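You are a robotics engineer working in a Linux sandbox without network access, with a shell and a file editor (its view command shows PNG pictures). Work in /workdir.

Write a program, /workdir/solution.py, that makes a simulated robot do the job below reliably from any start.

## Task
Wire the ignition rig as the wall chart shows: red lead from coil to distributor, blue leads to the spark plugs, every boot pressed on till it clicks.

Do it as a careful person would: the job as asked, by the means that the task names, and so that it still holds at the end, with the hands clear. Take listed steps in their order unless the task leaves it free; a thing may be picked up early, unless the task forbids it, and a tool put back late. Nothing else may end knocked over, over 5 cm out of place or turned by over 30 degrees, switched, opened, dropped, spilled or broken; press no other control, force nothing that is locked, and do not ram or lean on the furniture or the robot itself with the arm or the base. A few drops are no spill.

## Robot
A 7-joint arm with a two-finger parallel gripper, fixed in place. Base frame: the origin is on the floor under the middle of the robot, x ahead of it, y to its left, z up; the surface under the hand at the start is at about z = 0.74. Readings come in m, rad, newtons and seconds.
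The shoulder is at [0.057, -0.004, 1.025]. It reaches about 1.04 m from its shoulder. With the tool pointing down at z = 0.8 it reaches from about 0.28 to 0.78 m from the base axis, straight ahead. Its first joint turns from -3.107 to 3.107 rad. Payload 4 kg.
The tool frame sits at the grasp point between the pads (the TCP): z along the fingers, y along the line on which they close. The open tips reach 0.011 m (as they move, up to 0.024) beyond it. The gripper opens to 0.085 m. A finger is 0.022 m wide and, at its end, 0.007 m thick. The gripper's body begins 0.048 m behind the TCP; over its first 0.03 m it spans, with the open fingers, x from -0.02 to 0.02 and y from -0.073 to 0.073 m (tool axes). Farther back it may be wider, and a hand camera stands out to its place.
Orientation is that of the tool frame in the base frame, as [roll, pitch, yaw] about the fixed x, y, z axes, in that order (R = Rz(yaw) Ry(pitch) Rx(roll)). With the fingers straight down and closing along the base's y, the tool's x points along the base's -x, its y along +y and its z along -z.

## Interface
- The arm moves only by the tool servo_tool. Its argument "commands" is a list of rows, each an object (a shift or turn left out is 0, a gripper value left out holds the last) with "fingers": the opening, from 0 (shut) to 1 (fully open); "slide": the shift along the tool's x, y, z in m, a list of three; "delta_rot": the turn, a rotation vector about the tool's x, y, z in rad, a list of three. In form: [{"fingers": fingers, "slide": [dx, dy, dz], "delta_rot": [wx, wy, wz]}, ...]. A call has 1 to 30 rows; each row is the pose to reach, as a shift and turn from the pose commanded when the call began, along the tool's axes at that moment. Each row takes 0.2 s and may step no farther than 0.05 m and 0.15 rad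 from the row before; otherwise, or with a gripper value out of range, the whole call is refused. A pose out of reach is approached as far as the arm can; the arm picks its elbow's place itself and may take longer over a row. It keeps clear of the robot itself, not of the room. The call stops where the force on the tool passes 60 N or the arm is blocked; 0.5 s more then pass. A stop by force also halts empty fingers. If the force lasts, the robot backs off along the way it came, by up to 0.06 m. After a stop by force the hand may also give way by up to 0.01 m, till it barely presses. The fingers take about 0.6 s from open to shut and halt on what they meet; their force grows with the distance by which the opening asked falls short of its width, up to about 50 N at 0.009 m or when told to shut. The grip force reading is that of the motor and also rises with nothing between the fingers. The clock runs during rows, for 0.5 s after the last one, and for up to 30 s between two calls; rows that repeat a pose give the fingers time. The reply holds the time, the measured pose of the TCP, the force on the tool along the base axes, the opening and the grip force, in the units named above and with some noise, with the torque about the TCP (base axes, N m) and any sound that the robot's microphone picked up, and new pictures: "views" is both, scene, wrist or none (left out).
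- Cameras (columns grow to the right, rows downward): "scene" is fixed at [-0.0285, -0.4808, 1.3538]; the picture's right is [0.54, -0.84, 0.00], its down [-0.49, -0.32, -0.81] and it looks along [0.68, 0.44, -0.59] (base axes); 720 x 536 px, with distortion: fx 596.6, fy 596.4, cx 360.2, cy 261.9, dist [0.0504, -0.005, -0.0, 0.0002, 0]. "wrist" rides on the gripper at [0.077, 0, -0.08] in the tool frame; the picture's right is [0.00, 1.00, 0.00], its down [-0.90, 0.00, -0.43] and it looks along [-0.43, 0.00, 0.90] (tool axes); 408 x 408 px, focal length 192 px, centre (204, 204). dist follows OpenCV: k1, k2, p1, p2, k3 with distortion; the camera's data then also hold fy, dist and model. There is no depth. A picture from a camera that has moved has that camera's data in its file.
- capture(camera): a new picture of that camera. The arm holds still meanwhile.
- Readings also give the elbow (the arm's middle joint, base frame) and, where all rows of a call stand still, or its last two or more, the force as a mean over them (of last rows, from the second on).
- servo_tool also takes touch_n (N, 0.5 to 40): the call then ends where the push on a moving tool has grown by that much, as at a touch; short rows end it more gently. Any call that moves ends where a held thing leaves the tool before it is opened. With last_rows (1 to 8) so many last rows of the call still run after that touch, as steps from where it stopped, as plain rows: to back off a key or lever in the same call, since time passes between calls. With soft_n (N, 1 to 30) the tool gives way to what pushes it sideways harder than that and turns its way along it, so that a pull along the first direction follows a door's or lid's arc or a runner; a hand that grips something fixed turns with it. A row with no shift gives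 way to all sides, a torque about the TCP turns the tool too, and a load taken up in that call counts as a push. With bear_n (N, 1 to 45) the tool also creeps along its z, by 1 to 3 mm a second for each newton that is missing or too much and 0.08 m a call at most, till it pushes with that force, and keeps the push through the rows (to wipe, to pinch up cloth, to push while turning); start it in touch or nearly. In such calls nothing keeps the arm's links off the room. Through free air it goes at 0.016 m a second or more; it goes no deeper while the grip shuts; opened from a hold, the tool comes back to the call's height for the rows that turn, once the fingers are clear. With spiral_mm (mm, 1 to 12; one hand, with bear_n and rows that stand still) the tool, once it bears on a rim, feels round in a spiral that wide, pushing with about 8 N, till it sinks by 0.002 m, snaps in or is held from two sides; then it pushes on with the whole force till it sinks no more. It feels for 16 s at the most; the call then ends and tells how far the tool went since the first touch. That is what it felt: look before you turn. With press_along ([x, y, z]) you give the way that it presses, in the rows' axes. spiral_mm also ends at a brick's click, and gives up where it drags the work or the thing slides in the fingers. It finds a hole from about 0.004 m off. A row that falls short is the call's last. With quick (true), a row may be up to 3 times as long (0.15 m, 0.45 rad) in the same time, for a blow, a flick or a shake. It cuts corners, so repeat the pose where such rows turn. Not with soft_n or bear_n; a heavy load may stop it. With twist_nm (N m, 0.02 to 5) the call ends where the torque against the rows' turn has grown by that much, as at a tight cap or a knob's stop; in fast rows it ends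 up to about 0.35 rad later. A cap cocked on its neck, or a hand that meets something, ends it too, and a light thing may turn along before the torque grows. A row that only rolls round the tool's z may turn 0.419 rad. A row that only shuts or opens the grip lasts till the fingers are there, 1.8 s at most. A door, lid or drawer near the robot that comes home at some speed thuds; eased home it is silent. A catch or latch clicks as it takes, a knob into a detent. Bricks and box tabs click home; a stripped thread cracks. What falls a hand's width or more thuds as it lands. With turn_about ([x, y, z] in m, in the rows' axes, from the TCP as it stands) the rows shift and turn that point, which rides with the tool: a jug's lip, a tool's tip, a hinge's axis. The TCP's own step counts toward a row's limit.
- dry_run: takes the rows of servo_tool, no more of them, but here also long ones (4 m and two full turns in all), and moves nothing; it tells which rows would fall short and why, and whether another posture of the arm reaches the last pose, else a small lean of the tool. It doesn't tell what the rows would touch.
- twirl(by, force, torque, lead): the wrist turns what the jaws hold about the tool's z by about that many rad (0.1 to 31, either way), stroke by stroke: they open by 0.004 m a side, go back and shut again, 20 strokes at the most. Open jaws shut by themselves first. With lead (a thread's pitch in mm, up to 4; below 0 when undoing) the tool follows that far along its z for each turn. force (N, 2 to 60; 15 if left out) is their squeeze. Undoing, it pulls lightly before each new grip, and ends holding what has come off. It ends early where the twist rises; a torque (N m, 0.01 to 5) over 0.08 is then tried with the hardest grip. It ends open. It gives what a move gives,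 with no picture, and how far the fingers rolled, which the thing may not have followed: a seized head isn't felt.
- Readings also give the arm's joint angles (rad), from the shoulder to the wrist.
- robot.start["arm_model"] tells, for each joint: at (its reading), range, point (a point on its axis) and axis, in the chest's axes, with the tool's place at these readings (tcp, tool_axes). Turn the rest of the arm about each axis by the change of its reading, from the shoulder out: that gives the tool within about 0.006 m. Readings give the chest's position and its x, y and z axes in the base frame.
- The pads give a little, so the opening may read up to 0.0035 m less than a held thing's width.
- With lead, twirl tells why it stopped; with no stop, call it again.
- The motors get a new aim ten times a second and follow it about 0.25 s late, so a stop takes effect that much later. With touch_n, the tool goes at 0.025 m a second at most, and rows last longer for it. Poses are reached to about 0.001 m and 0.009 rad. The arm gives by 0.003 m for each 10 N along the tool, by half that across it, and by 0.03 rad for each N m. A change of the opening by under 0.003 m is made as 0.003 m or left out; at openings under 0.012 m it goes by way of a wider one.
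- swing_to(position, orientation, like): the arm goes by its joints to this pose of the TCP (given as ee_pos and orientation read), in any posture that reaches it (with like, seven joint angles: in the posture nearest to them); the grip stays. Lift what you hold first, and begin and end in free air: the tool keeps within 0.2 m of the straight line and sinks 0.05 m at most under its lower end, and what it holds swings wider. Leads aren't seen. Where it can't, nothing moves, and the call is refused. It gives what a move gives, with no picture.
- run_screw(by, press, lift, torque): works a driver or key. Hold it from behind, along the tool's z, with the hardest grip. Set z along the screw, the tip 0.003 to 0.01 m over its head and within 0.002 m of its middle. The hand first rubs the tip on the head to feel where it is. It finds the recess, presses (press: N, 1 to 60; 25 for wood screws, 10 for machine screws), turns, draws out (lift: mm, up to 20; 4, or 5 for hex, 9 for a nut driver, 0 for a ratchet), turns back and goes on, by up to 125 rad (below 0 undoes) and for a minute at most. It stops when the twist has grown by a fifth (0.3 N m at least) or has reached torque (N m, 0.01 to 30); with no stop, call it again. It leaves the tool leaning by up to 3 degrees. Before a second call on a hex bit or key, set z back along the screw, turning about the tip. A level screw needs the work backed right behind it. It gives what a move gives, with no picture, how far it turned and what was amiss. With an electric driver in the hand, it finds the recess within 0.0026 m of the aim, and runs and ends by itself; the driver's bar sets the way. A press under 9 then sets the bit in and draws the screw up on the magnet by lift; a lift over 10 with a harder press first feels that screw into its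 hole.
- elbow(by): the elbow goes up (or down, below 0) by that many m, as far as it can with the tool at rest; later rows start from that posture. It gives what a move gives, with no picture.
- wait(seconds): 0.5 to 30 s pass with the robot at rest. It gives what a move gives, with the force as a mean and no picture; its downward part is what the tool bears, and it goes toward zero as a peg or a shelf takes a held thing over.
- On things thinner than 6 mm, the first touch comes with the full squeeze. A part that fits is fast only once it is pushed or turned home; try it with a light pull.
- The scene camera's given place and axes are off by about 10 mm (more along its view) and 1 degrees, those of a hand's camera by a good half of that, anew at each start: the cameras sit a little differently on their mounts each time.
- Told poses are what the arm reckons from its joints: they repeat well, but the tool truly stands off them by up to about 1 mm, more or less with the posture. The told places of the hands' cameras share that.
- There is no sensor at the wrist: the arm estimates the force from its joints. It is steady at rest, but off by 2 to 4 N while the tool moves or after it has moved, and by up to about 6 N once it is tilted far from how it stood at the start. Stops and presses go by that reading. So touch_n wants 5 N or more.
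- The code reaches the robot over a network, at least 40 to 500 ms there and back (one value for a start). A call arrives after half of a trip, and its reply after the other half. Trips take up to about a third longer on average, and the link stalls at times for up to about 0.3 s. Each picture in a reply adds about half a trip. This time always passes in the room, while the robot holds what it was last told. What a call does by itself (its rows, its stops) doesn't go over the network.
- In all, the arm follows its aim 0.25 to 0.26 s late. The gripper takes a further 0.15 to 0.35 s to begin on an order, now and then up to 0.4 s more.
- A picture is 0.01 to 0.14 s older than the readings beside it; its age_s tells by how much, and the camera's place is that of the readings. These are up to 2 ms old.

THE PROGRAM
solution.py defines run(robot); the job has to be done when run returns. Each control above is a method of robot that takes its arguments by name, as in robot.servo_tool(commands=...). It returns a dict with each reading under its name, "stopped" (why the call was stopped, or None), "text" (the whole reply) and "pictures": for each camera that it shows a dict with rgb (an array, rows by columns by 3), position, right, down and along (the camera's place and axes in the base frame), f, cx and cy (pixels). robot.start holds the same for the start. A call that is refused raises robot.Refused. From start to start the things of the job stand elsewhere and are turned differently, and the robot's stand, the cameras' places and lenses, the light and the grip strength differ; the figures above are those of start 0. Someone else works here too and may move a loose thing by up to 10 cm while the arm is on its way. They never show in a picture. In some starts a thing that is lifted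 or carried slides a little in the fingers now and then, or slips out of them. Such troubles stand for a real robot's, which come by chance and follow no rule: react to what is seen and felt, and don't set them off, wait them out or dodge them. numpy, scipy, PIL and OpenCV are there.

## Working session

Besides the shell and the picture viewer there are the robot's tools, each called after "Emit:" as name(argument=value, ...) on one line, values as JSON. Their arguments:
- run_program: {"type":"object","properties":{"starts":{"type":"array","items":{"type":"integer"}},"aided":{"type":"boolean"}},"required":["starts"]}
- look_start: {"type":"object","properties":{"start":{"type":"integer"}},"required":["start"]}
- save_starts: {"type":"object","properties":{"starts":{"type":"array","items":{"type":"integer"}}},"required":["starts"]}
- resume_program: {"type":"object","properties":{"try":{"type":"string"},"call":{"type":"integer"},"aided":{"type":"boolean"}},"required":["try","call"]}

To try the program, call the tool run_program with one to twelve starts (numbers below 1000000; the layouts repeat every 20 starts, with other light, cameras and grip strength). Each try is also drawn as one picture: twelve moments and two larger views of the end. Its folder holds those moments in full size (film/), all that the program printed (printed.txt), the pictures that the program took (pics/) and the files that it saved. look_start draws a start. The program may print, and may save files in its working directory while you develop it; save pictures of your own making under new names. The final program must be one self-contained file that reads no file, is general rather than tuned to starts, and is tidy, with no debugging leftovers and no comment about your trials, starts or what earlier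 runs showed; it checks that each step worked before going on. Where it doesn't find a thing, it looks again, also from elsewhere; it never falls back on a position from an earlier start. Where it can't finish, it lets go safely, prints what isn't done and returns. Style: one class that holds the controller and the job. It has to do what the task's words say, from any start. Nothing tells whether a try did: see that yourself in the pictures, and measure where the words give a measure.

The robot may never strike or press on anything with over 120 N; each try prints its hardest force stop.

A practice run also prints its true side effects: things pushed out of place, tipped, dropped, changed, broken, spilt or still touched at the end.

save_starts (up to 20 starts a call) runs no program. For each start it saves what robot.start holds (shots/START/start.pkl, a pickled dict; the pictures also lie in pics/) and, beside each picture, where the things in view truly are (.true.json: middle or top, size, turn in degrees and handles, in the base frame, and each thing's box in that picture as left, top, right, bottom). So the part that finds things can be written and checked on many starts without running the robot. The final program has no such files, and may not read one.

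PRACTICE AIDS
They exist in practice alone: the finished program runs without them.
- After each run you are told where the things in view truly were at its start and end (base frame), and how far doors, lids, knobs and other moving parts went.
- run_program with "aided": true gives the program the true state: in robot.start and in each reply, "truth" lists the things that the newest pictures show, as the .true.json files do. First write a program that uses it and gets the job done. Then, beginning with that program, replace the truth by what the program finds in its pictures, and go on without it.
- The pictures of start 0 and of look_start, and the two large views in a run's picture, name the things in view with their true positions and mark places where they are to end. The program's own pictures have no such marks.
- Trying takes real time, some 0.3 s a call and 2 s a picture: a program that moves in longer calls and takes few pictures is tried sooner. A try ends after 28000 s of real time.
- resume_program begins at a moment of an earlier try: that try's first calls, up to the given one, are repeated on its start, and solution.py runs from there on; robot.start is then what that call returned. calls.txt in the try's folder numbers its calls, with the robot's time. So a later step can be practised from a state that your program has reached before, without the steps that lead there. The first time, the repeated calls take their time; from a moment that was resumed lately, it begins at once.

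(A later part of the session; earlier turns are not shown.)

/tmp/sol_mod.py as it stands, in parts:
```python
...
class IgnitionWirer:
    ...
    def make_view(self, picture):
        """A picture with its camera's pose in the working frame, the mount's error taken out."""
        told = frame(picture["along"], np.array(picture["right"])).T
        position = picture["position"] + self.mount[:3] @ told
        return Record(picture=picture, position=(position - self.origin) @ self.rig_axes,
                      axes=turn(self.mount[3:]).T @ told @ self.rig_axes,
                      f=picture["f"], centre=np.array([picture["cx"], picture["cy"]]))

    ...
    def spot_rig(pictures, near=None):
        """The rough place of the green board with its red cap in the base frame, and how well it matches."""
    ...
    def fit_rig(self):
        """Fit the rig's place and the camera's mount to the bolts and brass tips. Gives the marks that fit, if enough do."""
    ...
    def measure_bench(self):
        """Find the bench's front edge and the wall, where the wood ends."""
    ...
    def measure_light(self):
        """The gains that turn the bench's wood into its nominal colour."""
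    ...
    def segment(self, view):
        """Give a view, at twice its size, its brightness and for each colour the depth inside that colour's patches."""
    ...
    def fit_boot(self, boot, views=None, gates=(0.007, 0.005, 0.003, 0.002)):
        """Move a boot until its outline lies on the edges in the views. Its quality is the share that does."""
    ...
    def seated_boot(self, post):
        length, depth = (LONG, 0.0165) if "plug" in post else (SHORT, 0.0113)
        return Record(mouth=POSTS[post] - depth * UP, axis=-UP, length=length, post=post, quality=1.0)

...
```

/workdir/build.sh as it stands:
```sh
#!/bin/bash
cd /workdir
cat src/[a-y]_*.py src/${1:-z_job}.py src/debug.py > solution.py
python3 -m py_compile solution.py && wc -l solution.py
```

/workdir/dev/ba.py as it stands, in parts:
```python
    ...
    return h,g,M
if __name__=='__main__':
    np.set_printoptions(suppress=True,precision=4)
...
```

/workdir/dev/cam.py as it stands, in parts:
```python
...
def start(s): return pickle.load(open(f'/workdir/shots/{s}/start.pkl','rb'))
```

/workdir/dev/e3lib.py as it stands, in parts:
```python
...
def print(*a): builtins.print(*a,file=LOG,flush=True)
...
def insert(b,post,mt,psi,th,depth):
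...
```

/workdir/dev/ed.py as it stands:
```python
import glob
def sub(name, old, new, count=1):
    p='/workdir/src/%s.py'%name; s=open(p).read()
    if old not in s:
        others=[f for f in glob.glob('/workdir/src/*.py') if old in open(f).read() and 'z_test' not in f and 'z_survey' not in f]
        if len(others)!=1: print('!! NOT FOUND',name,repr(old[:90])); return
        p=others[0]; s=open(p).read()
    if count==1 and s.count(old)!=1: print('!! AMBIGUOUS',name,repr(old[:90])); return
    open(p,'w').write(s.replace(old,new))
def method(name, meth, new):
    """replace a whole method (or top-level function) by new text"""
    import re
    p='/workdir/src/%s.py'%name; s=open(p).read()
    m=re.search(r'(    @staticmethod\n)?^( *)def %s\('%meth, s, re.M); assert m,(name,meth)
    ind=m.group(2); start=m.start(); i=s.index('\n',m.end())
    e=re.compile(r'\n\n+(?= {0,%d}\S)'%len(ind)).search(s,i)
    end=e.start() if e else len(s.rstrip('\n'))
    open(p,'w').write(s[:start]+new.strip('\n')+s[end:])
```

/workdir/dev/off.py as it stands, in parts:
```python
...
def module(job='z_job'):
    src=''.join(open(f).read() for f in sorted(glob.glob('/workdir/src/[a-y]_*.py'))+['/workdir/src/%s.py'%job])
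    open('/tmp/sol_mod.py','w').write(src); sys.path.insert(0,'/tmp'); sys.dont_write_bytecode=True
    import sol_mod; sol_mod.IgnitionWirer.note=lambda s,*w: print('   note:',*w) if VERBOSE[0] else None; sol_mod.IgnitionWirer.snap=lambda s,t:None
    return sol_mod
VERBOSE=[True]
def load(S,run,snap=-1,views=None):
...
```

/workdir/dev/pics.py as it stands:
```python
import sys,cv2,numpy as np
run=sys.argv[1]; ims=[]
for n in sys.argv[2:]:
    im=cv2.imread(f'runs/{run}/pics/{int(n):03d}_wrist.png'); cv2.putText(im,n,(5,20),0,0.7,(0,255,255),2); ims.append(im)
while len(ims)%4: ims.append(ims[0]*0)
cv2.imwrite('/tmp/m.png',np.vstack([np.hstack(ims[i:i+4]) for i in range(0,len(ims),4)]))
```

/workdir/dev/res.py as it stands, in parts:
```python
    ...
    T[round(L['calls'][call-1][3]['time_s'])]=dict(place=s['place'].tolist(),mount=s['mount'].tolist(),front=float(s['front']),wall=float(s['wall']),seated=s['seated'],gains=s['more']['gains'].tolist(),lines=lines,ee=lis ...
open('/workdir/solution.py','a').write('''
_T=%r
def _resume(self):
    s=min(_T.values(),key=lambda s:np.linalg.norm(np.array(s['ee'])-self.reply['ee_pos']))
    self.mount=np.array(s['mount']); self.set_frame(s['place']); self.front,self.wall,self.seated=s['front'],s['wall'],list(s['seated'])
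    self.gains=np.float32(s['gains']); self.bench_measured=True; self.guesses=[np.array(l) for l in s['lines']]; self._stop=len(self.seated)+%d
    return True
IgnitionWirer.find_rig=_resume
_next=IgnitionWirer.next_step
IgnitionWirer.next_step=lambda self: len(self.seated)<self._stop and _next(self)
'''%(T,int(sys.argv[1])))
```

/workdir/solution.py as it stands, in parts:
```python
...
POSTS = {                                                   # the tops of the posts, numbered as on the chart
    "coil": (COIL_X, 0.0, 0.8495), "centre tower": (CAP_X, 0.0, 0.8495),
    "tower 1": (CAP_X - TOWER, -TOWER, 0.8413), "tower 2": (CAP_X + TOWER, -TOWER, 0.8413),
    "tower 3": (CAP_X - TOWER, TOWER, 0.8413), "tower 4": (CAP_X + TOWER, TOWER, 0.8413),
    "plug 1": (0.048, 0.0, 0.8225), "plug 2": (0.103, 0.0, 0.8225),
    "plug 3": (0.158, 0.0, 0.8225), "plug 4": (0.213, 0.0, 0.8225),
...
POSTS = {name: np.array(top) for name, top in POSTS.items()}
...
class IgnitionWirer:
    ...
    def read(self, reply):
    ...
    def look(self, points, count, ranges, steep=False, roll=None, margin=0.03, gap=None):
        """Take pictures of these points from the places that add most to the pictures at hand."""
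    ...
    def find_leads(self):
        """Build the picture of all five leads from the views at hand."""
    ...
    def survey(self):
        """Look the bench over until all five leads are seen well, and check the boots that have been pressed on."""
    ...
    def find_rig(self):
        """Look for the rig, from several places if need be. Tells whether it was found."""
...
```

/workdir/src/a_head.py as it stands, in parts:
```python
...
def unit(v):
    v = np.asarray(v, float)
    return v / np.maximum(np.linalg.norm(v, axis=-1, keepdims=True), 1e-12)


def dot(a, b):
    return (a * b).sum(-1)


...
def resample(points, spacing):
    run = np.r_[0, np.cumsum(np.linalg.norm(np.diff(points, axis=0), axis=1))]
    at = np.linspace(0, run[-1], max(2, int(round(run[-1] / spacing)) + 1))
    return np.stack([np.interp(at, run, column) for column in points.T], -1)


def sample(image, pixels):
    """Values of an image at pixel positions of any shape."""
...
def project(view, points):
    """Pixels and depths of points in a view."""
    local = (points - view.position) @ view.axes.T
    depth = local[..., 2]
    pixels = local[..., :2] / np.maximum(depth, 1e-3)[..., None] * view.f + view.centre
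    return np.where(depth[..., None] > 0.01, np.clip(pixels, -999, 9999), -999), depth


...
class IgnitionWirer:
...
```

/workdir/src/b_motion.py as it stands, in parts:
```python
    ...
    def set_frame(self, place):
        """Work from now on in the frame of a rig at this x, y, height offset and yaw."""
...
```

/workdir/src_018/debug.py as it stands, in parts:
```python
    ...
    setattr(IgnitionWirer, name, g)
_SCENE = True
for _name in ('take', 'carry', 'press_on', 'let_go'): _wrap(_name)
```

```bash
cd /workdir && cat dev/off.py; cat dev/t_hang.py | head -40
```

```text
# offline helpers: rebuild the controller's state from a run's log
import numpy as _n; _n.set_printoptions(legacy="1.25")
import sys,pickle,glob,json,numpy as np,cv2,importlib,types,time
np.set_printoptions(suppress=True,precision=4,linewidth=200)
def module(job='z_job'):
    src=''.join(open(f).read() for f in sorted(glob.glob('/workdir/src/[a-y]_*.py'))+['/workdir/src/%s.py'%job])
    open('/tmp/sol_mod.py','w').write(src); sys.path.insert(0,'/tmp'); sys.dont_write_bytecode=True
    import sol_mod; sol_mod.IgnitionWirer.note=lambda s,*w: print('   note:',*w) if VERBOSE[0] else None; sol_mod.IgnitionWirer.snap=lambda s,t:None
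    return sol_mod
VERBOSE=[True]
def load(S,run,snap=-1,views=None):
    L=pickle.load(open('/workdir/runs/%s/log.pkl'%run,'rb')); sn=L['snaps'][snap]
    r=types.SimpleNamespace(start=L['start'],Refused=RuntimeError); w=S.IgnitionWirer(r)
    w.reply=sn['reply']; w.mount=sn['mount']; w.set_frame(sn['place']); w.front,w.wall=sn['front'],sn['wall']; w.seated=sn['seated']; w.gap=sn['gap']
    w.cords,w.boots=sn['model']
    for k,v in sn.get('more',{}).items(): setattr(w,k,v)
    fs=sorted(glob.glob('/workdir/runs/%s/pics/*.png'%run),key=lambda f:(int(f.split('/')[-1].split('_')[0]),f))[-len(L['pics']):]
    pics={p['call']:p for c,p in L['pics'] if c=='wrist'}
    for f,(c,p) in zip(fs,L['pics']):
        p['file']=f
        if c=='wrist' and p['call'] in (views or sn['views']): p['rgb']=cv2.imread(f)[...,::-1].copy()
    w.views=[w.make_view(pics[c]) for c in (views or sn['views']) if c in pics]
    return w,L,pics
def truth(w,layout):
    out={}
    for c in ('scene','wrist'):
        for f in glob.glob('/workdir/shots/%d/pics/*%s*.true.json'%(layout,c)):
            for t in json.load(open(f))['things']: out[json.dumps(t['centre'])+t['name']]=t
    return list(out.values())
def overlay(S,w,v,sc=2,crop=None,extra=()):
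    im=cv2.resize(v.picture['rgb'],None,fx=sc,fy=sc,interpolation=cv2.INTER_CUBIC).copy()
    cols=[(255,255,0),(0,255,0),(0,255,255),(255,0,255),(255,255,255),(255,128,0)]
    P=lambda X:np.int32(np.round((S.project(v,X)[0]*sc+(sc-1)/2)*16))
    def boot(b,c):
        ring=S.RING@S.frame(b.axis,[0.3,0.5,0.8]).T
        X=np.vstack([b.mouth-s*b.axis+r*ring for s,r in ((0,0.0095),(b.length-0.006,0.0095),(b.length,0.0055))])
        if S.project(v,X)[1].min()>0.02: cv2.polylines(im,[cv2.convexHull(P(X))],True,c,1,cv2.LINE_AA,4)
    for b in list(w.boots)+list(extra): boot(b,(255,0,0))
    for k,c in enumerate(w.cords):
        ok=S.project(v,c.points)[1]>0.02
        cv2.polylines(im,[P(c.points[ok])],False,cols[k%6],1,cv2.LINE_AA,4)
        for b in c.boots: boot(b,cols[k%6])
    cv2.putText(im,str(v.picture.get('call')),(3,14),0,0.5,(255,255,0),1)
    return im if crop is None else im[crop[1]*sc:crop[3]*sc,crop[0]*sc:crop[2]*sc]
def mont(ims,cols,out='/tmp/m.png'):
    h=max(i.shape[0] for i in ims); wd=max(i.shape[1] for i in ims); M=np.zeros((h*((len(ims)+cols-1)//cols),wd*cols,3),np.uint8)
    for k,i in enumerate(ims): M[k//cols*h:k//cols*h+i.shape[0],k%cols*wd:k%cols*wd+i.shape[1]]=i
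    cv2.imwrite(out,M[...,::-1])

def snap_at(run,call):
    L=pickle.load(open('/workdir/runs/%s/log.pkl'%run,'rb'))
    return min(range(len(L['snaps'])),key=lambda i:abs(L['snaps'][i]['call']-call))
# hanging leads: find them anew, plan the move and its carry route
import sys,re; sys.path.insert(0,'/workdir/dev')
from off import *
S=module(); print(len(S.hand_spheres(0.02)))
class Done(Exception): pass
cases=[('018_start41',c) for c in (344,384,423,480,522,559,605,744)]+[('014_start2',521),('017_start44',386),('018_start42',461)]
for run,call in cases[int(sys.argv[1]):int(sys.argv[2])]:
    w,L,_=load(S,run,snap_at(run,call)); w.seated=list(w.seated); w.tried=[]; w.detours=0; VERBOSE[0]=False; t=time.time()
    w.find_leads(); c=[c for c in w.unfinished() if c.boots[0].post][0]
    print(run,call,round(c.score,2),c.boots[1].mouth.round(2),round(c.boots[1].quality,2),end=' ')
    def take(grip):
        b=grip.boot; P,A=S.held_pose(grip,b.mouth,S.frame(b.axis,grip.side))
        print('| over %.3f risk %.1f gap %.3f'%(grip.overhang,grip.risk,grip.gap),grip.cord is c,b.mouth.round(3),'tool',A[:,2].round(1),end=' ')
        w.joints=np.r_[S.azimuth(w.rig_axes@(P-w.shoulder)),0.6,0,1.8,0,0.8,w.posture(P,A).roll]
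        w.joints=w.track(w.joints[None],P[None],A[None],30)[0][0]; w.position,w.axes=P,A; w.take_stock(); VERBOSE[0]=True; w.g=grip
    def follow(r,**k):
        g=w.g; P,A=S.from_state(r); ax=A@g.axes.T; m=P-ax@g.offset; tip=m+g.way*g.overhang*ax[:,:,2]
        print('    grip',m[::max(1,len(m)//5)].round(2).tolist(),m[-1].round(2)); print('    tip ',tip[::max(1,len(m)//5)].round(2).tolist()); raise Done
    w.take=take; w.follow=follow; w.inspect=lambda b:None
    try: w.next_step()
    except Done: pass
    except S.Trouble as e: print('TROUBLE',e)
```

```bash
cd /workdir && cat >> dev/off.py <<'E'

def load_clean(S,run):
    """a run of the clean build: pictures by number, rig fitted anew"""
    n=int(run.split('start')[1]); start=pickle.load(open('/workdir/shots/%d/start.pkl'%(n%20),'rb'))
    def pic(f):
        p={k:(np.array(v) if isinstance(v,list) else v) for k,v in json.load(open(f)).items()}
        p['rgb']=cv2.imread(f.replace('.json','.png'))[...,::-1].copy(); p['call']=int(f.split('/')[-1].split('_')[0]); return p
    fs=sorted(glob.glob('/workdir/runs/%s/pics/*_wrist.json'%run),key=lambda f:int(f.split('/')[-1].split('_')[0]))
    pics={p['call']:p for p in map(pic,fs)}; order=list(pics)[1:]
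    w=S.IgnitionWirer(types.SimpleNamespace(start=start,Refused=RuntimeError))
    place,_=max((w.spot_rig([p]) for p in (pics[0],pic('/workdir/runs/%s/pics/000_scene.json'%run))),key=lambda f:f[1])
    w.set_frame(place); w.views=[w.make_view(pics[c]) for c in order[:5]]
    w.set_frame(w.spot_rig([v.picture for v in w.views],near=place)[0])
    if not (w.fit_rig()[:,0]>0.2).any():
        w.views+=[w.make_view(pics[c]) for c in order[5:9]]; w.fit_rig()
    w.measure_light(); k=len(w.views); w.views=[w.make_view(pics[c]) for c in order[k:k+6]]; w.measure_bench()
    return w,pics,order
E
cat > dev/t_seat.py <<'E'
import sys; sys.path.insert(0,'/workdir/dev')
from off import *
S=module(); VERBOSE[0]=False
w,pics,order=load_clean(S,sys.argv[1]); print(w.place,w.mount,w.front,w.wall)
for first in sys.argv[2:]:
    i=order.index(int(first)); w.views=[w.make_view(pics[c]) for c in order[i:i+6]]
    out=[]
    for post in S.POSTS:
        seat=w.seated_boot(post); f=w.fit_boot(seat,gates=(0.005,0.003,0.002))
        out.append('%5.1f/%.2f'%(1000*(f.mouth-seat.mouth)[2],f.quality))
    print(first,' '.join(out))
E
python dev/t_seat.py 025_start110 429 461 478 509 523 552 588 623; python dev/pics.py 025_start110 519 523 535 537 541 543 545 552 556 561 565 569 577 588 601 605 607 613 623 625 627 629 632 636
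```

```text
[ 0.4829 -0.0825  0.001   3.9274] [-0.0024  0.0051 -0.0067  0.0048 -0.0042 -0.0057] -0.14799999999999985 0.3340000000000006
429  -4.9/0.25   0.9/0.24  -0.8/0.21  -0.1/0.24  -0.4/0.44  -0.8/-0.56  -0.1/0.29  -0.6/0.26  -1.0/0.43   2.6/-0.33
461  -5.2/-0.02   1.3/0.17   0.5/0.13  -0.6/0.27  -0.3/0.29  -0.5/-0.34   1.0/0.42  -0.5/0.24  -0.7/0.34  -1.8/-0.60
478  -3.8/0.10   1.4/0.10  -2.0/0.23   0.0/0.45  -0.4/0.44   0.4/-0.36   0.5/0.39  -1.2/0.40  -1.2/0.52   3.5/-0.63
509  -5.0/0.10   1.7/0.19   3.5/0.31  -0.2/0.25   0.7/0.32  -0.3/-0.74   0.5/0.38  -0.8/0.33  -0.3/0.43  -3.2/-0.24
523  -4.1/0.09   0.3/0.35   2.2/0.14  -0.6/0.23  -0.1/0.43  -3.7/-0.46   0.9/0.46  -0.8/0.43  -1.2/0.35  -1.1/-0.47
552  -4.4/0.09   1.1/0.20   3.3/0.30   0.3/0.42   0.1/0.43   1.4/-0.78   0.2/0.42  -0.5/0.39  -1.6/0.30  -0.0/-0.38
588  -4.0/0.10   0.2/0.18   3.0/0.34   0.1/0.27  -0.4/0.42   1.5/0.21   0.1/0.30  -0.2/0.33  -0.4/0.40  -7.2/-0.16
623  -4.2/0.10   0.9/0.24   3.0/0.31  -1.1/0.27  -0.5/0.33   1.6/0.27   0.2/0.49  -0.3/0.56  -0.2/0.42   0.5/0.43
```

View /tmp/m.png

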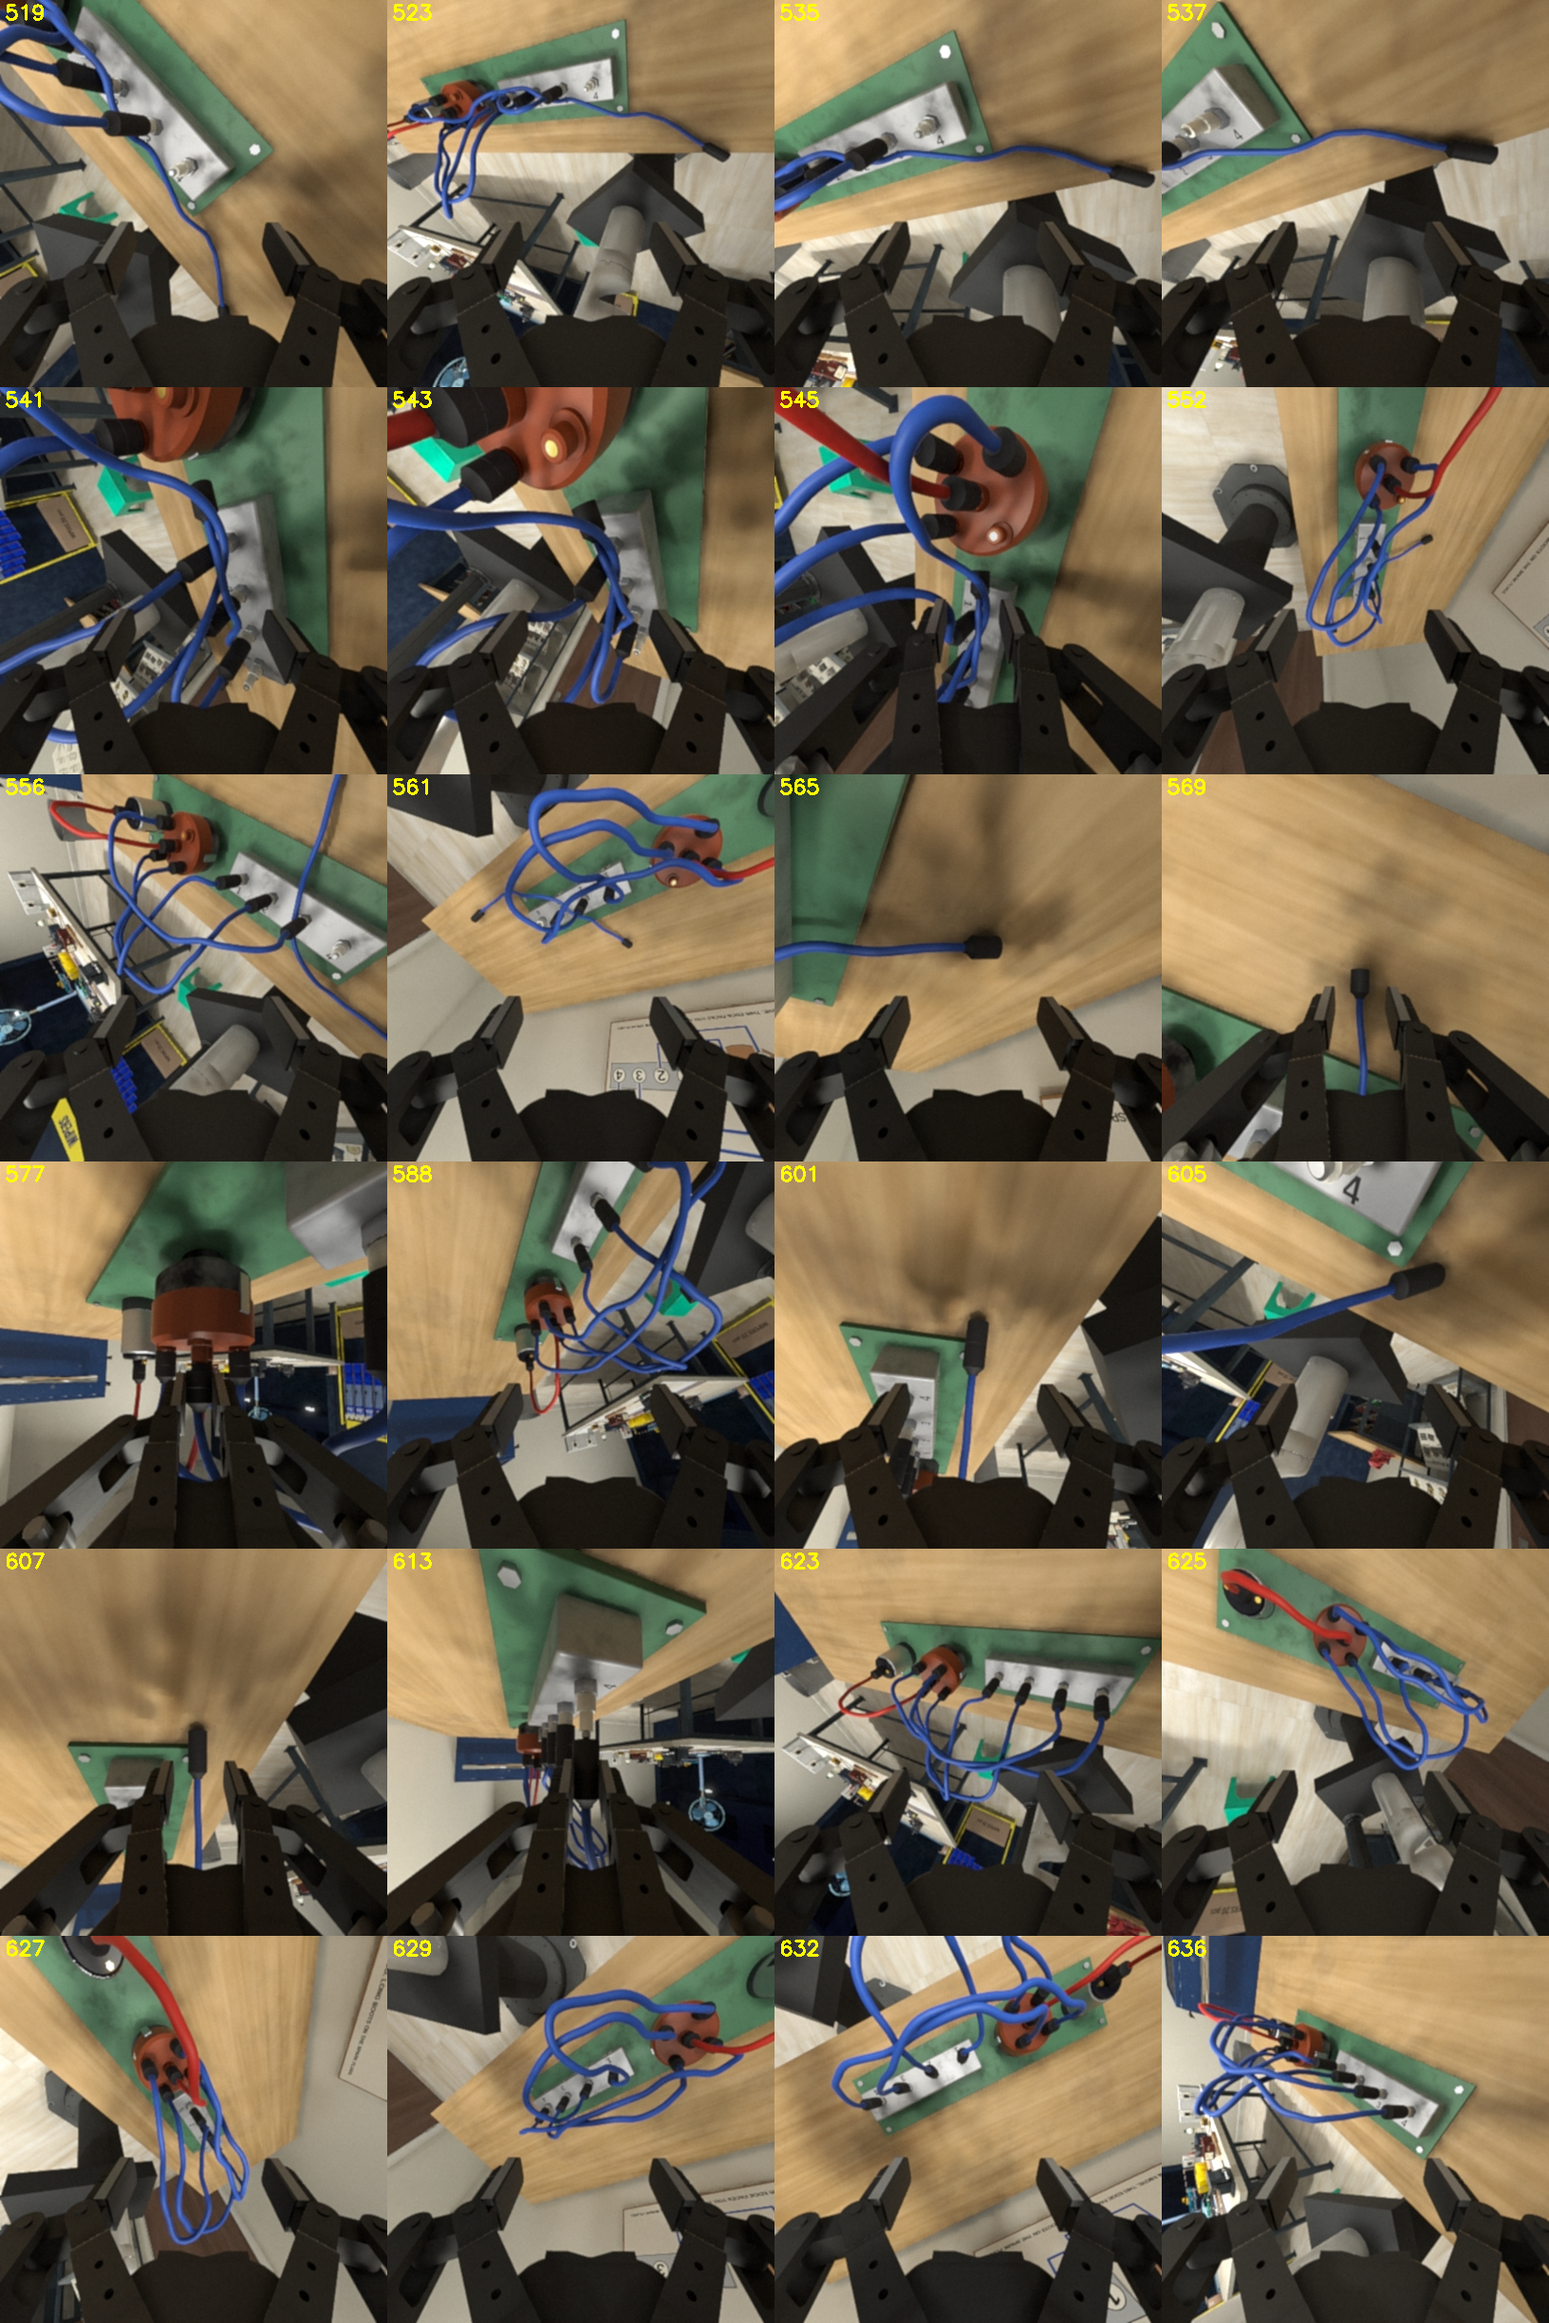

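```bash
cd /workdir && cp -r src src_024 && sed -i 's/^_SCENE = True/_SCENE = False/' src/debug.py && ./build.sh
```

```text
1641 solution.py
```

Emit:
run_program(starts=[110], aided=false)

```text
start 110: the program ran to its end; ended at 1102 s after 431 calls; force stops 0; side effects: none; picture: runs/026_start110/film.png
truly, at the start (base frame, m): red ignition lead middle [0.717, -0.234, 0.745]; red lead short boot middle [0.832, -0.131, 0.749], turned -49.0 degrees; red lead short boot middle [0.6, -0.334, 0.749], turned -49.0 degrees; blue ignition lead middle [0.643, -0.07, 0.747]; blue lead short boot middle [0.823, 0.061, 0.749], turned -49.0 degrees; blue lead long boot middle [0.441, -0.185, 0.757], turned -62.0 degrees; blue ignition lead middle [0.52, -0.162, 0.749]; blue lead short boot middle [0.588, 0.045, 0.757], turned -6.0 degrees; blue lead long boot middle [0.379, -0.34, 0.749], turned -48.0 degrees; blue ignition lead middle [0.648, -0.174, 0.745]; blue lead short boot middle [0.808, -0.017, 0.749], turned -46.0 degrees; blue lead long boot middle [0.478, -0.333, 0.749], turned -46.0 degrees; blue ignition lead middle [0.537, -0.305, 0.745]; blue lead short boot middle [0.703, -0.155, 0.749], turned -48.0 degrees; blue lead long boot middle [0.362, -0.459, 0.749], turned -48.0 degrees
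truly, at the end (base frame, m): red ignition lead middle [0.578, 0.012, 0.928]; red lead short boot middle [0.53, -0.035, 0.853], turned 61.0 degrees; red lead short boot middle [0.626, 0.06, 0.853], turned 136.0 degrees; blue ignition lead middle [0.432, -0.155, 0.938]; blue lead short boot middle [0.53, -0.067, 0.844], turned 118.0 degrees; blue lead long boot middle [0.332, -0.233, 0.83], turned 12.0 degrees; blue ignition lead middle [0.466, -0.117, 0.942]; blue lead short boot middle [0.562, -0.035, 0.844], turned -131.0 degrees; blue lead long boot middle [0.371, -0.194, 0.829], turned -106.0 degrees; blue ignition lead middle [0.493, -0.067, 0.953]; blue lead short boot middle [0.53, -0.003, 0.844], turned -42.0 degrees; blue lead long boot middle [0.449, -0.117, 0.83], turned -159.0 degrees; blue ignition lead middle [0.458, -0.1, 0.953]; blue lead short boot middle [0.498, -0.035, 0.845], turned -32.0 degrees; blue lead long boot middle [0.41, -0.156, 0.829], turned -117.0 degrees
Done: all ten boots have clicked on.
```

```bash
cd /workdir && cat > dev/t_seat.py <<'E'
import sys; sys.path.insert(0,'/workdir/dev')
from off import *
S=module(); VERBOSE[0]=False
UP=S.UP
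def rises(w,colour,post):
    seat=w.seated_boot(post); tail=seat.mouth+seat.length*UP; steps=np.arange(-0.012,0.018,0.00025); out=[]
    for view in w.views:
        ray=view.position-tail; flat=np.hypot(*ray[:2]); scale=ray@ray/flat/view.f
        px=S.project(view,tail+0.0035*S.unit(ray*[1,1,0])+steps[:,None]*UP)[0]
        if flat<0.45*ray[2] or px.min()<2 or px.max()>405: continue
        w.segment(view)
        r,g,b=(S.sample(np.float32(view.picture['rgb']),px)*w.gains).T
        tint=b-r if colour=='blue' else r-g
        free=S.sample(view.edges,2*px+0.5)[:,2].min()>500
        n=20; k=np.arange(n,len(steps)-n)
        below=np.array([np.maximum(np.maximum(r,g),b)[i-n:i-6].mean() for i in k]); tb=np.array([tint[i-n:i-6].mean() for i in k])
        above=np.array([tint[i+6:i+n].mean() for i in k])
        jump=np.array([tint[i:i+8].mean()-tint[i-7:i+1].mean() for i in k])
        jump[(below>0.55)|(above<0.15)|(tb>0.4*above)]=0
        if free and jump.max()>0.05: out.append((steps[k[jump.argmax()]],scale,np.degrees(np.arctan2(ray[2],flat))))
    return np.array(out).reshape(-1,3)
COL={p:c for c,*ps in S.WIRING for p in ps}
def row(w,posts):
    o=[]
    for post in S.POSTS:
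        if post not in posts: continue
        m=rises(w,COL[post],post); o.append('%5.1f/%d'%(1000*np.median(m[:,0]) if len(m) else np.nan,len(m)))
    return ' '.join(o)
if __name__=='__main__':
  if ':' not in sys.argv[1]:
    for run in sys.argv[1:]:
        w,pics,order=load_clean(S,run); w.views=[w.make_view(pics[c]) for c in order[-6:]]; print(run,row(w,S.POSTS))
  else:
    run,firsts=sys.argv[1].split(':'); w,pics,order=load_clean(S,run)
    for first in firsts.split(','):
        i=order.index(int(first)); w.views=[w.make_view(pics[c]) for c in order[i:i+6]]; print(first,row(w,S.POSTS))
    for post in ('coil','tower 1','tower 2','plug 1'): print(post,(rises(w,COL[post],post)*[1000,1000,1]).round(1).tolist())
E
python dev/t_seat.py 025_start110:429,461,478,509,523,552,588,623 & python dev/t_seat.py $(ls runs | grep '^02[45]_'); wait
```

```text
429  -1.0/3  -1.2/4  -0.7/3   0.0/1  -0.9/2   7.8/1   0.8/2   2.3/2  -1.2/1  -1.2/1
461  -1.2/3  -0.2/1  -0.7/1  -0.7/1   0.1/2   nan/0   1.0/2  -0.6/2  -1.0/2   7.8/1
478  -0.2/3  -1.2/3  -1.0/1  -0.5/1  -1.0/4   nan/0  -1.2/3   0.0/1  -2.6/2   nan/0
509  -1.2/2  -1.5/3  12.0/1   nan/0   0.1/2   nan/0   1.5/3   0.0/4  -2.0/3  10.6/2
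523  -0.7/3  -1.5/3  -0.7/2  -2.0/3   0.3/3   nan/0   2.0/3   1.5/1   0.0/1   nan/0
552  -1.0/3  -1.6/4   0.3/1  -1.1/2   0.8/3   nan/0   2.5/3   1.3/3  -0.4/2   nan/0
588  -1.0/3   3.9/2   3.3/1   4.0/1  -1.1/2   1.0/3  -1.1/4  -1.0/3   2.9/2  -3.2/2
623  -0.1/2  -1.1/2   5.3/2   nan/0   1.0/1  -0.1/2   0.0/2  -0.2/3   0.1/2  -0.7/3
coil [[0.0, 2.7, 29.3], [-0.2, 2.8, 43.4]]
tower 1 [[2.5, 2.5, 61.4], [8.0, 3.2, 56.9]]
tower 2 []
plug 1 [[-1.0, 2.2, 40.2], [1.0, 2.0, 32.1]]
024_start100   0.0/3   0.5/2   0.1/2   0.5/3   1.1/2   0.5/3  -0.5/5   0.3/6   0.3/6  -0.7/2
024_start103   0.5/3   1.3/3   0.3/2   1.0/2   0.3/4   0.8/4  -0.2/2  -0.4/4   1.0/2   1.5/2
024_start105   0.8/4   0.5/4   0.5/1   0.1/2  -0.1/2   1.5/2  -0.1/2   0.6/2   1.4/2   0.1/2
024_start108  -0.5/3  -0.2/2  -0.5/2  -1.0/1  -0.4/2  -0.1/2   0.5/3  -0.7/4   0.0/5   0.0/5
024_start112  -0.4/2   0.3/3   1.6/2   0.5/3   0.1/2   0.8/1   1.5/2   0.0/4  -0.2/5  -1.5/2
024_start114   0.8/2   0.0/3   1.5/2   2.1/2   0.9/4   0.8/4   0.9/2   1.5/3   0.0/3  -0.5/3
024_start117  -1.5/2  -0.2/4   0.5/1  -0.1/4   3.1/2   1.1/2   1.8/1   1.0/1   1.1/4   0.8/1
024_start119   0.0/5  -1.2/1   1.3/1   0.5/1   0.8/1  -0.1/2   nan/0   0.5/2   1.3/3  -1.0/3
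025_start101  -1.7/4  -0.2/1   0.5/1   0.0/1  -0.5/2   0.0/1   0.3/4   3.8/2   0.0/3   1.0/3
025_start102  -0.5/5   0.1/4   0.0/1   0.5/3   0.1/4  -0.4/2  -0.2/3   0.0/2   0.5/3  -0.5/2
025_start104   1.3/3   0.3/3   1.0/1   0.5/1   0.5/2   0.5/3   0.6/2   0.5/3   1.0/2   0.0/3
025_start106   0.0/3   0.4/2  -0.1/2  -0.5/2   1.0/2   1.0/1  -0.5/3   nan/0   1.3/1   0.0/2
025_start107   0.3/4  -0.2/3   0.8/3   1.4/4   1.0/3   0.5/3   0.0/4   1.3/4   0.3/3   0.1/4
025_start109  -0.7/1  -0.1/2   0.8/3  -0.6/2   1.0/1   0.4/2   0.5/3  -0.2/3  -1.5/3   0.1/2
025_start110  -0.1/2  -1.1/2   5.3/2   nan/0   1.0/1  -0.1/2   0.0/2  -0.2/3   0.1/2  -0.7/3
025_start111   0.8/3   0.9/2   1.5/1   1.8/3   1.8/3   1.6/2   1.3/3   1.5/3   1.5/1  -0.5/3
```

```bash
cd /workdir && cat > dev/t_seat2.py <<'E'
import sys; sys.path.insert(0,'/workdir/dev')
from off import *
S=module(); VERBOSE[0]=False
UP=S.UP
def rise(w,post):
    seat=w.seated_boot(post); lifts=np.arange(-0.003,0.0101,0.0005); score=np.zeros(len(lifts))
    ring=S.RING
    st=[(0.0,0.0095),(seat.length-0.006,0.0095),(seat.length,0.0055)]
    corners=np.vstack([seat.mouth+back*UP+r*ring for back,r in st])
    for view in w.views:
        px,depth=S.project(view,corners)
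        if depth.min()<0.04 or px.min()<3 or px.max()>404: continue
        w.segment(view)
        hull=cv2.convexHull(np.float32(px),returnPoints=False)[:,0]
        loop=S.resample(corners[np.r_[hull,hull[0]]],0.001); pts=(loop[1:]+loop[:-1])/2
        n=S.unit(np.diff(S.project(view,loop)[0],axis=0))[:,::-1]*[1,-1]; p=S.project(view,pts)[0]
        n*=np.sign(S.dot(n,p-p.mean(0)))[:,None]
        P=S.project(view,pts+lifts[:,None,None]*UP)[0]
        wt=abs(S.dot(n,P[-1]-P[0]))/13
        (vi,di,fi),(vo,do,fo)=(np.moveaxis(S.sample(view.edges,2*(P+s*n)+0.5),-1,0)/1000 for s in (-0.8,0.8))
        e=np.clip((vo-vi)/(vi+0.25),0,0.8)*di*fi*fo
        score+=(e*wt).sum(1)
    return lifts,score
def row(w,posts):
    o=[]
    for post in S.POSTS:
        l,s=rise(w,post); o.append('%5.1f/%4.1f'%(1000*l[s.argmax()],s[l>0.0027].max()-s[l<0.0017].max()))
    return ' '.join(o)
if __name__=='__main__':
  if ':' not in sys.argv[1]:
    for run in sys.argv[1:]:
        w,pics,order=load_clean(S,run); w.views=[w.make_view(pics[c]) for c in order[-6:]]; print(run,row(w,S.POSTS))
  else:
    run,firsts=sys.argv[1].split(':'); w,pics,order=load_clean(S,run)
    for first in firsts.split(','):
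        i=order.index(int(first)); w.views=[w.make_view(pics[c]) for c in order[i:i+6]]; print(first,row(w,S.POSTS))
E
python dev/t_seat2.py 025_start110:429,461,478,509,523,552,588,623 & python dev/t_seat2.py $(ls runs | grep '^02[45]_'); wait
```

```text
429  -2.5/-0.9  -3.0/-0.1  -3.0/-6.0  -2.5/-7.7  -3.0/-13.0   8.0/ 1.5  -1.5/-5.1   1.5/-1.0  -3.0/-7.2   3.5/ 1.0
461  -3.0/-2.8  -3.0/-2.9  -2.5/-5.2  -2.5/-4.9  -3.0/-5.4   8.0/ 0.5   2.5/ 0.2  -1.5/-1.3  -3.0/-4.5  -3.0/-0.2
478  -2.0/-4.9   3.5/ 1.6  -3.0/-8.0  -3.0/-6.0  -3.0/-7.1   7.5/ 0.1  -3.0/-1.7  -2.5/-6.4  -3.0/-5.1  -3.0/-0.1
509  -3.0/-2.4  -3.0/-2.3   1.5/-2.0  -2.0/-5.2  -3.0/-6.5  10.0/ 0.4   1.0/-6.9  -3.0/-17.3   1.0/-8.4   9.0/ 0.1
523  -3.0/-6.6  -3.0/-2.1   0.5/-3.5  -1.5/-7.1  -3.0/-5.3  10.0/ 1.0   2.5/ 0.0  -2.0/-4.1  -2.5/-7.1  10.0/ 0.1
552  -3.0/-2.9   3.5/ 1.1   1.0/-2.9  -3.0/-6.5  -2.5/-4.6   3.0/ 1.0   1.5/-0.6   0.5/-3.0  -3.0/-7.8   8.5/ 1.3
588  -2.5/-7.2  -3.0/-0.6   2.5/ 0.6  -3.0/-3.6  -3.0/-5.5  -3.0/-5.1   1.0/-2.7  -0.5/-2.6  -3.0/-4.9  10.0/ 2.1
623  -3.0/-5.5  -3.0/-1.0   3.0/ 0.7  -3.0/-7.7  -3.0/-3.1  -3.0/-2.5   1.5/-1.1   1.0/-2.0   1.5/-0.9  -1.5/-1.9
024_start100  -3.0/-12.9   1.0/-0.5  -2.5/-2.4  -2.5/-4.4  -1.5/-11.0   2.0/-1.9  -0.5/-10.0  -0.5/-20.0  -1.0/-27.0  -1.0/-25.0
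024_start103  -3.0/-10.4   3.0/ 0.2  -1.0/-9.4  -1.0/-6.4  -1.5/-8.9  -2.0/-10.9  -0.5/-7.4  -0.5/-9.1   0.5/-2.8  -0.5/-6.3
024_start105  -3.0/-16.6  -3.0/-0.6   0.5/-5.2  -1.0/-8.5  -0.5/-7.4  -3.0/-0.9   1.0/-3.8   0.0/-9.0   1.0/-6.2   0.0/-9.2
024_start108  -3.0/-5.8   3.0/ 1.2  -1.0/-5.5  -3.0/-4.4  -1.5/-3.8  -3.0/-6.2  -1.0/-15.1  -1.0/-17.6   0.0/-15.5  -0.5/-23.1
024_start112  -3.0/-7.5   2.5/ 0.8  -0.5/-5.0  -2.5/-2.5  -2.0/-5.4  -2.0/-6.6   1.0/-4.7   0.5/-8.5   0.0/-8.2   0.5/-4.9
024_start114  -3.0/-16.5   2.5/ 1.1  -1.0/-3.2   2.5/-0.2  -1.5/-7.4  -1.5/-5.5   0.5/-4.2   1.0/-5.4   0.0/-8.6   0.0/-12.2
024_start117  -3.0/-1.7   2.0/-0.0  -0.5/-3.3   1.5/-2.2   0.5/-2.6   2.0/-0.9   1.0/-3.0   1.0/-3.2   1.0/-3.8   1.0/-7.2
024_start119  -3.0/-13.4   2.0/-0.5  -1.5/-2.0  -2.0/-5.7  -2.0/-6.0  -3.0/-3.0   3.0/ 3.2   2.0/-1.4   3.5/ 2.9  -2.5/-5.7
025_start101  -3.0/-8.3   5.0/ 1.0  -2.5/-5.6  -2.0/-5.3  -2.5/-4.8  -1.0/-5.2   2.0/-0.9   3.0/ 2.0   3.0/ 1.9   2.5/ 0.4
025_start102  -3.0/-8.2  -3.0/-1.8  -1.5/-6.6  -2.5/-10.2  -2.5/-11.1  -3.0/-1.4   0.0/-6.2   1.0/-5.8   1.5/-2.4   0.0/-10.9
025_start104  -3.0/-10.6   2.5/ 3.2  -0.5/-5.1  -1.0/-1.0  -1.0/-2.0   2.5/ 1.3   0.0/-6.7   1.5/-2.9   1.5/-1.9   0.0/-10.2
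025_start106  -1.0/-7.3   3.0/ 1.1  -3.0/-3.1  -3.0/-9.8  -2.0/-12.9  -3.0/-7.3   0.5/-8.5   1.5/-5.0   0.0/-6.1  -1.0/-12.8
025_start107  -3.0/-14.5  -3.0/-3.7  -2.0/-9.9  -1.0/-1.5  -2.0/-4.8  -3.0/-2.7   0.0/-6.6   1.0/-3.2  -0.5/-9.3  -1.0/-13.1
025_start109  -3.0/-2.1  -3.0/-1.2  -1.0/-5.3   2.0/-0.8  -2.5/-7.9  -1.5/-2.2   0.0/-8.0  -0.5/-10.4   0.0/-9.7   0.5/-3.5
025_start110  -3.0/-5.5  -3.0/-1.0   3.0/ 0.7  -3.0/-7.7  -3.0/-3.1  -3.0/-2.5   1.5/-1.1   1.0/-2.0   1.5/-0.9  -1.5/-1.9
025_start111  -3.0/-9.9   4.0/ 2.6  -3.0/-4.6  -3.0/-5.1  -1.0/-6.8  -1.5/-0.9   2.0/-0.7   3.0/ 1.4   2.0/-1.0   3.0/ 4.0
```

```bash
cd /workdir && python - <<'E'
import sys; sys.path.insert(0,'dev')
from ed import sub
sub('c_calib','''    def look(self, points, count, ranges, steep=False, roll=None, margin=0.03, gap=None):
        """Take pictures of these points from the places that add most to the pictures at hand."""''','''    def look(self, points, count, ranges, steep=False, level=False, roll=None, margin=0.03, gap=None):
        """Take pictures of these points from the places that add most to the pictures at hand.

        Level views are chosen for what they tell of the points' heights alone.
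        """''')
sub('c_calib','self.random.normal(0, 0.3 if steep else 0.75, (tries, 3))','self.random.normal(0, 0.3 if steep else 1.5 if level else 0.75, (tries, 3))')
sub('c_calib','''        known = np.eye(3) * 0.03 / np.mean(ranges) ** 2 + np.zeros((len(points), 1, 1))''','''        known = np.diag(0.03 + level * np.array([1e3, 1e3, 0.1])) / np.mean(ranges) ** 2 + np.zeros((len(points), 1, 1))''')
E
cat > dev/res2.py <<'E'
# res2.py RUN FIRSTPIC NSEATED [extra code file]: resumable debug build for a clean run
import sys,subprocess; sys.path.insert(0,'/workdir/dev')
from off import *
subprocess.run('./build.sh',shell=True); S=module(); VERBOSE[0]=False
w,pics,order=load_clean(S,sys.argv[1]); i=order.index(int(sys.argv[2])); w.views=[w.make_view(pics[c]) for c in order[i:i+6]]
w.seated=[p for _,*ps in S.WIRING for p in ps][:int(sys.argv[3])]; w.find_leads()
s=dict(place=w.place.tolist(),mount=w.mount.tolist(),front=float(w.front),wall=float(w.wall),seated=w.seated,gains=w.gains.tolist(),lines=[c.points.round(4).tolist() for c in w.cords])
print([(c.colour,round(c.score,2)) for c in w.cords])
open('/workdir/solution.py','a').write('''
_S=%r
def _resume(self):
    s=_S; self.mount=np.array(s['mount']); self.set_frame(s['place']); self.front,self.wall,self.seated=s['front'],s['wall'],list(s['seated'])
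    self.gains=np.float32(s['gains']); self.bench_measured=True; self.guesses=[np.array(l) for l in s['lines']]
    return True
IgnitionWirer.find_rig=_resume
'''%s+(open(sys.argv[4]).read() if len(sys.argv)>4 else ''))
E
cat > /tmp/x.py <<'E'
def _work(self):
    self.find_rig(); self.survey(); self.snap('a')
    tails=np.array([POSTS[p]+(0.03 if 'plug' in p else 0.017)*UP for p in self.seated])
    for n in (4,4,4):
        self.views=[]
        self.look(tails,n,ranges=(0.14,0.24),level=True,margin=0.04); self.snap('b')
IgnitionWirer.work=_work
E
python dev/res2.py 025_start110 623 10 /tmp/x.py; tail -2 runs/025_start110/calls.txt
```

```text
1644 solution.py
[('red', 0.46), ('blue', 0.24), ('blue', 0.51), ('blue', 0.61), ('blue', 0.65)]
581 1410.3 s capture
582 1418.1 s servo_tool
```

Emit:
resume_program(try="025_start110", call=582, aided=false)

```text
start 110: the program ran to its end; ended at 1509 s after 46 calls; force stops 2, the hardest at 63 N; side effects: none; picture: runs/027_start110/film.png
truly, at the start (base frame, m): red ignition lead middle [0.717, -0.234, 0.745]; red lead short boot middle [0.832, -0.131, 0.749], turned -49.0 degrees; red lead short boot middle [0.6, -0.334, 0.749], turned -49.0 degrees; blue ignition lead middle [0.643, -0.07, 0.747]; blue lead short boot middle [0.823, 0.061, 0.749], turned -49.0 degrees; blue lead long boot middle [0.441, -0.185, 0.757], turned -62.0 degrees; blue ignition lead middle [0.52, -0.162, 0.749]; blue lead short boot middle [0.588, 0.045, 0.757], turned -6.0 degrees; blue lead long boot middle [0.379, -0.34, 0.749], turned -48.0 degrees; blue ignition lead middle [0.648, -0.174, 0.745]; blue lead short boot middle [0.808, -0.017, 0.749], turned -46.0 degrees; blue lead long boot middle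 [0.478, -0.333, 0.749], turned -46.0 degrees; blue ignition lead middle [0.537, -0.305, 0.745]; blue lead short boot middle [0.703, -0.155, 0.749], turned -48.0 degrees; blue lead long boot middle [0.362, -0.459, 0.749], turned -48.0 degrees
truly, at the end (base frame, m): red ignition lead middle [0.582, 0.012, 0.927]; red lead short boot middle [0.53, -0.035, 0.852], turned 30.0 degrees; red lead short boot middle [0.626, 0.06, 0.852], turned 129.0 degrees; blue ignition lead middle [0.456, -0.112, 0.933]; blue lead short boot middle [0.563, -0.035, 0.844], turned -4.0 degrees; blue lead long boot middle [0.371, -0.195, 0.829], turned 47.0 degrees; blue ignition lead middle [0.425, -0.139, 0.935]; blue lead short boot middle [0.53, -0.068, 0.845], turned 174.0 degrees; blue lead long boot middle [0.332, -0.234, 0.83], turned -93.0 degrees; blue ignition lead middle [0.447, -0.045, 0.933]; blue lead short boot middle [0.53, -0.002, 0.849], turned -35.0 degrees; blue lead long boot middle [0.449, -0.116, 0.83], turned -160.0 degrees; blue ignition lead middle [0.42, -0.084, 0.941]; blue lead short boot middle [0.498, -0.035, 0.845], turned -32.0 degrees; blue lead long boot middle [0.41, -0.155, 0.829], turned 152.0 degrees
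```

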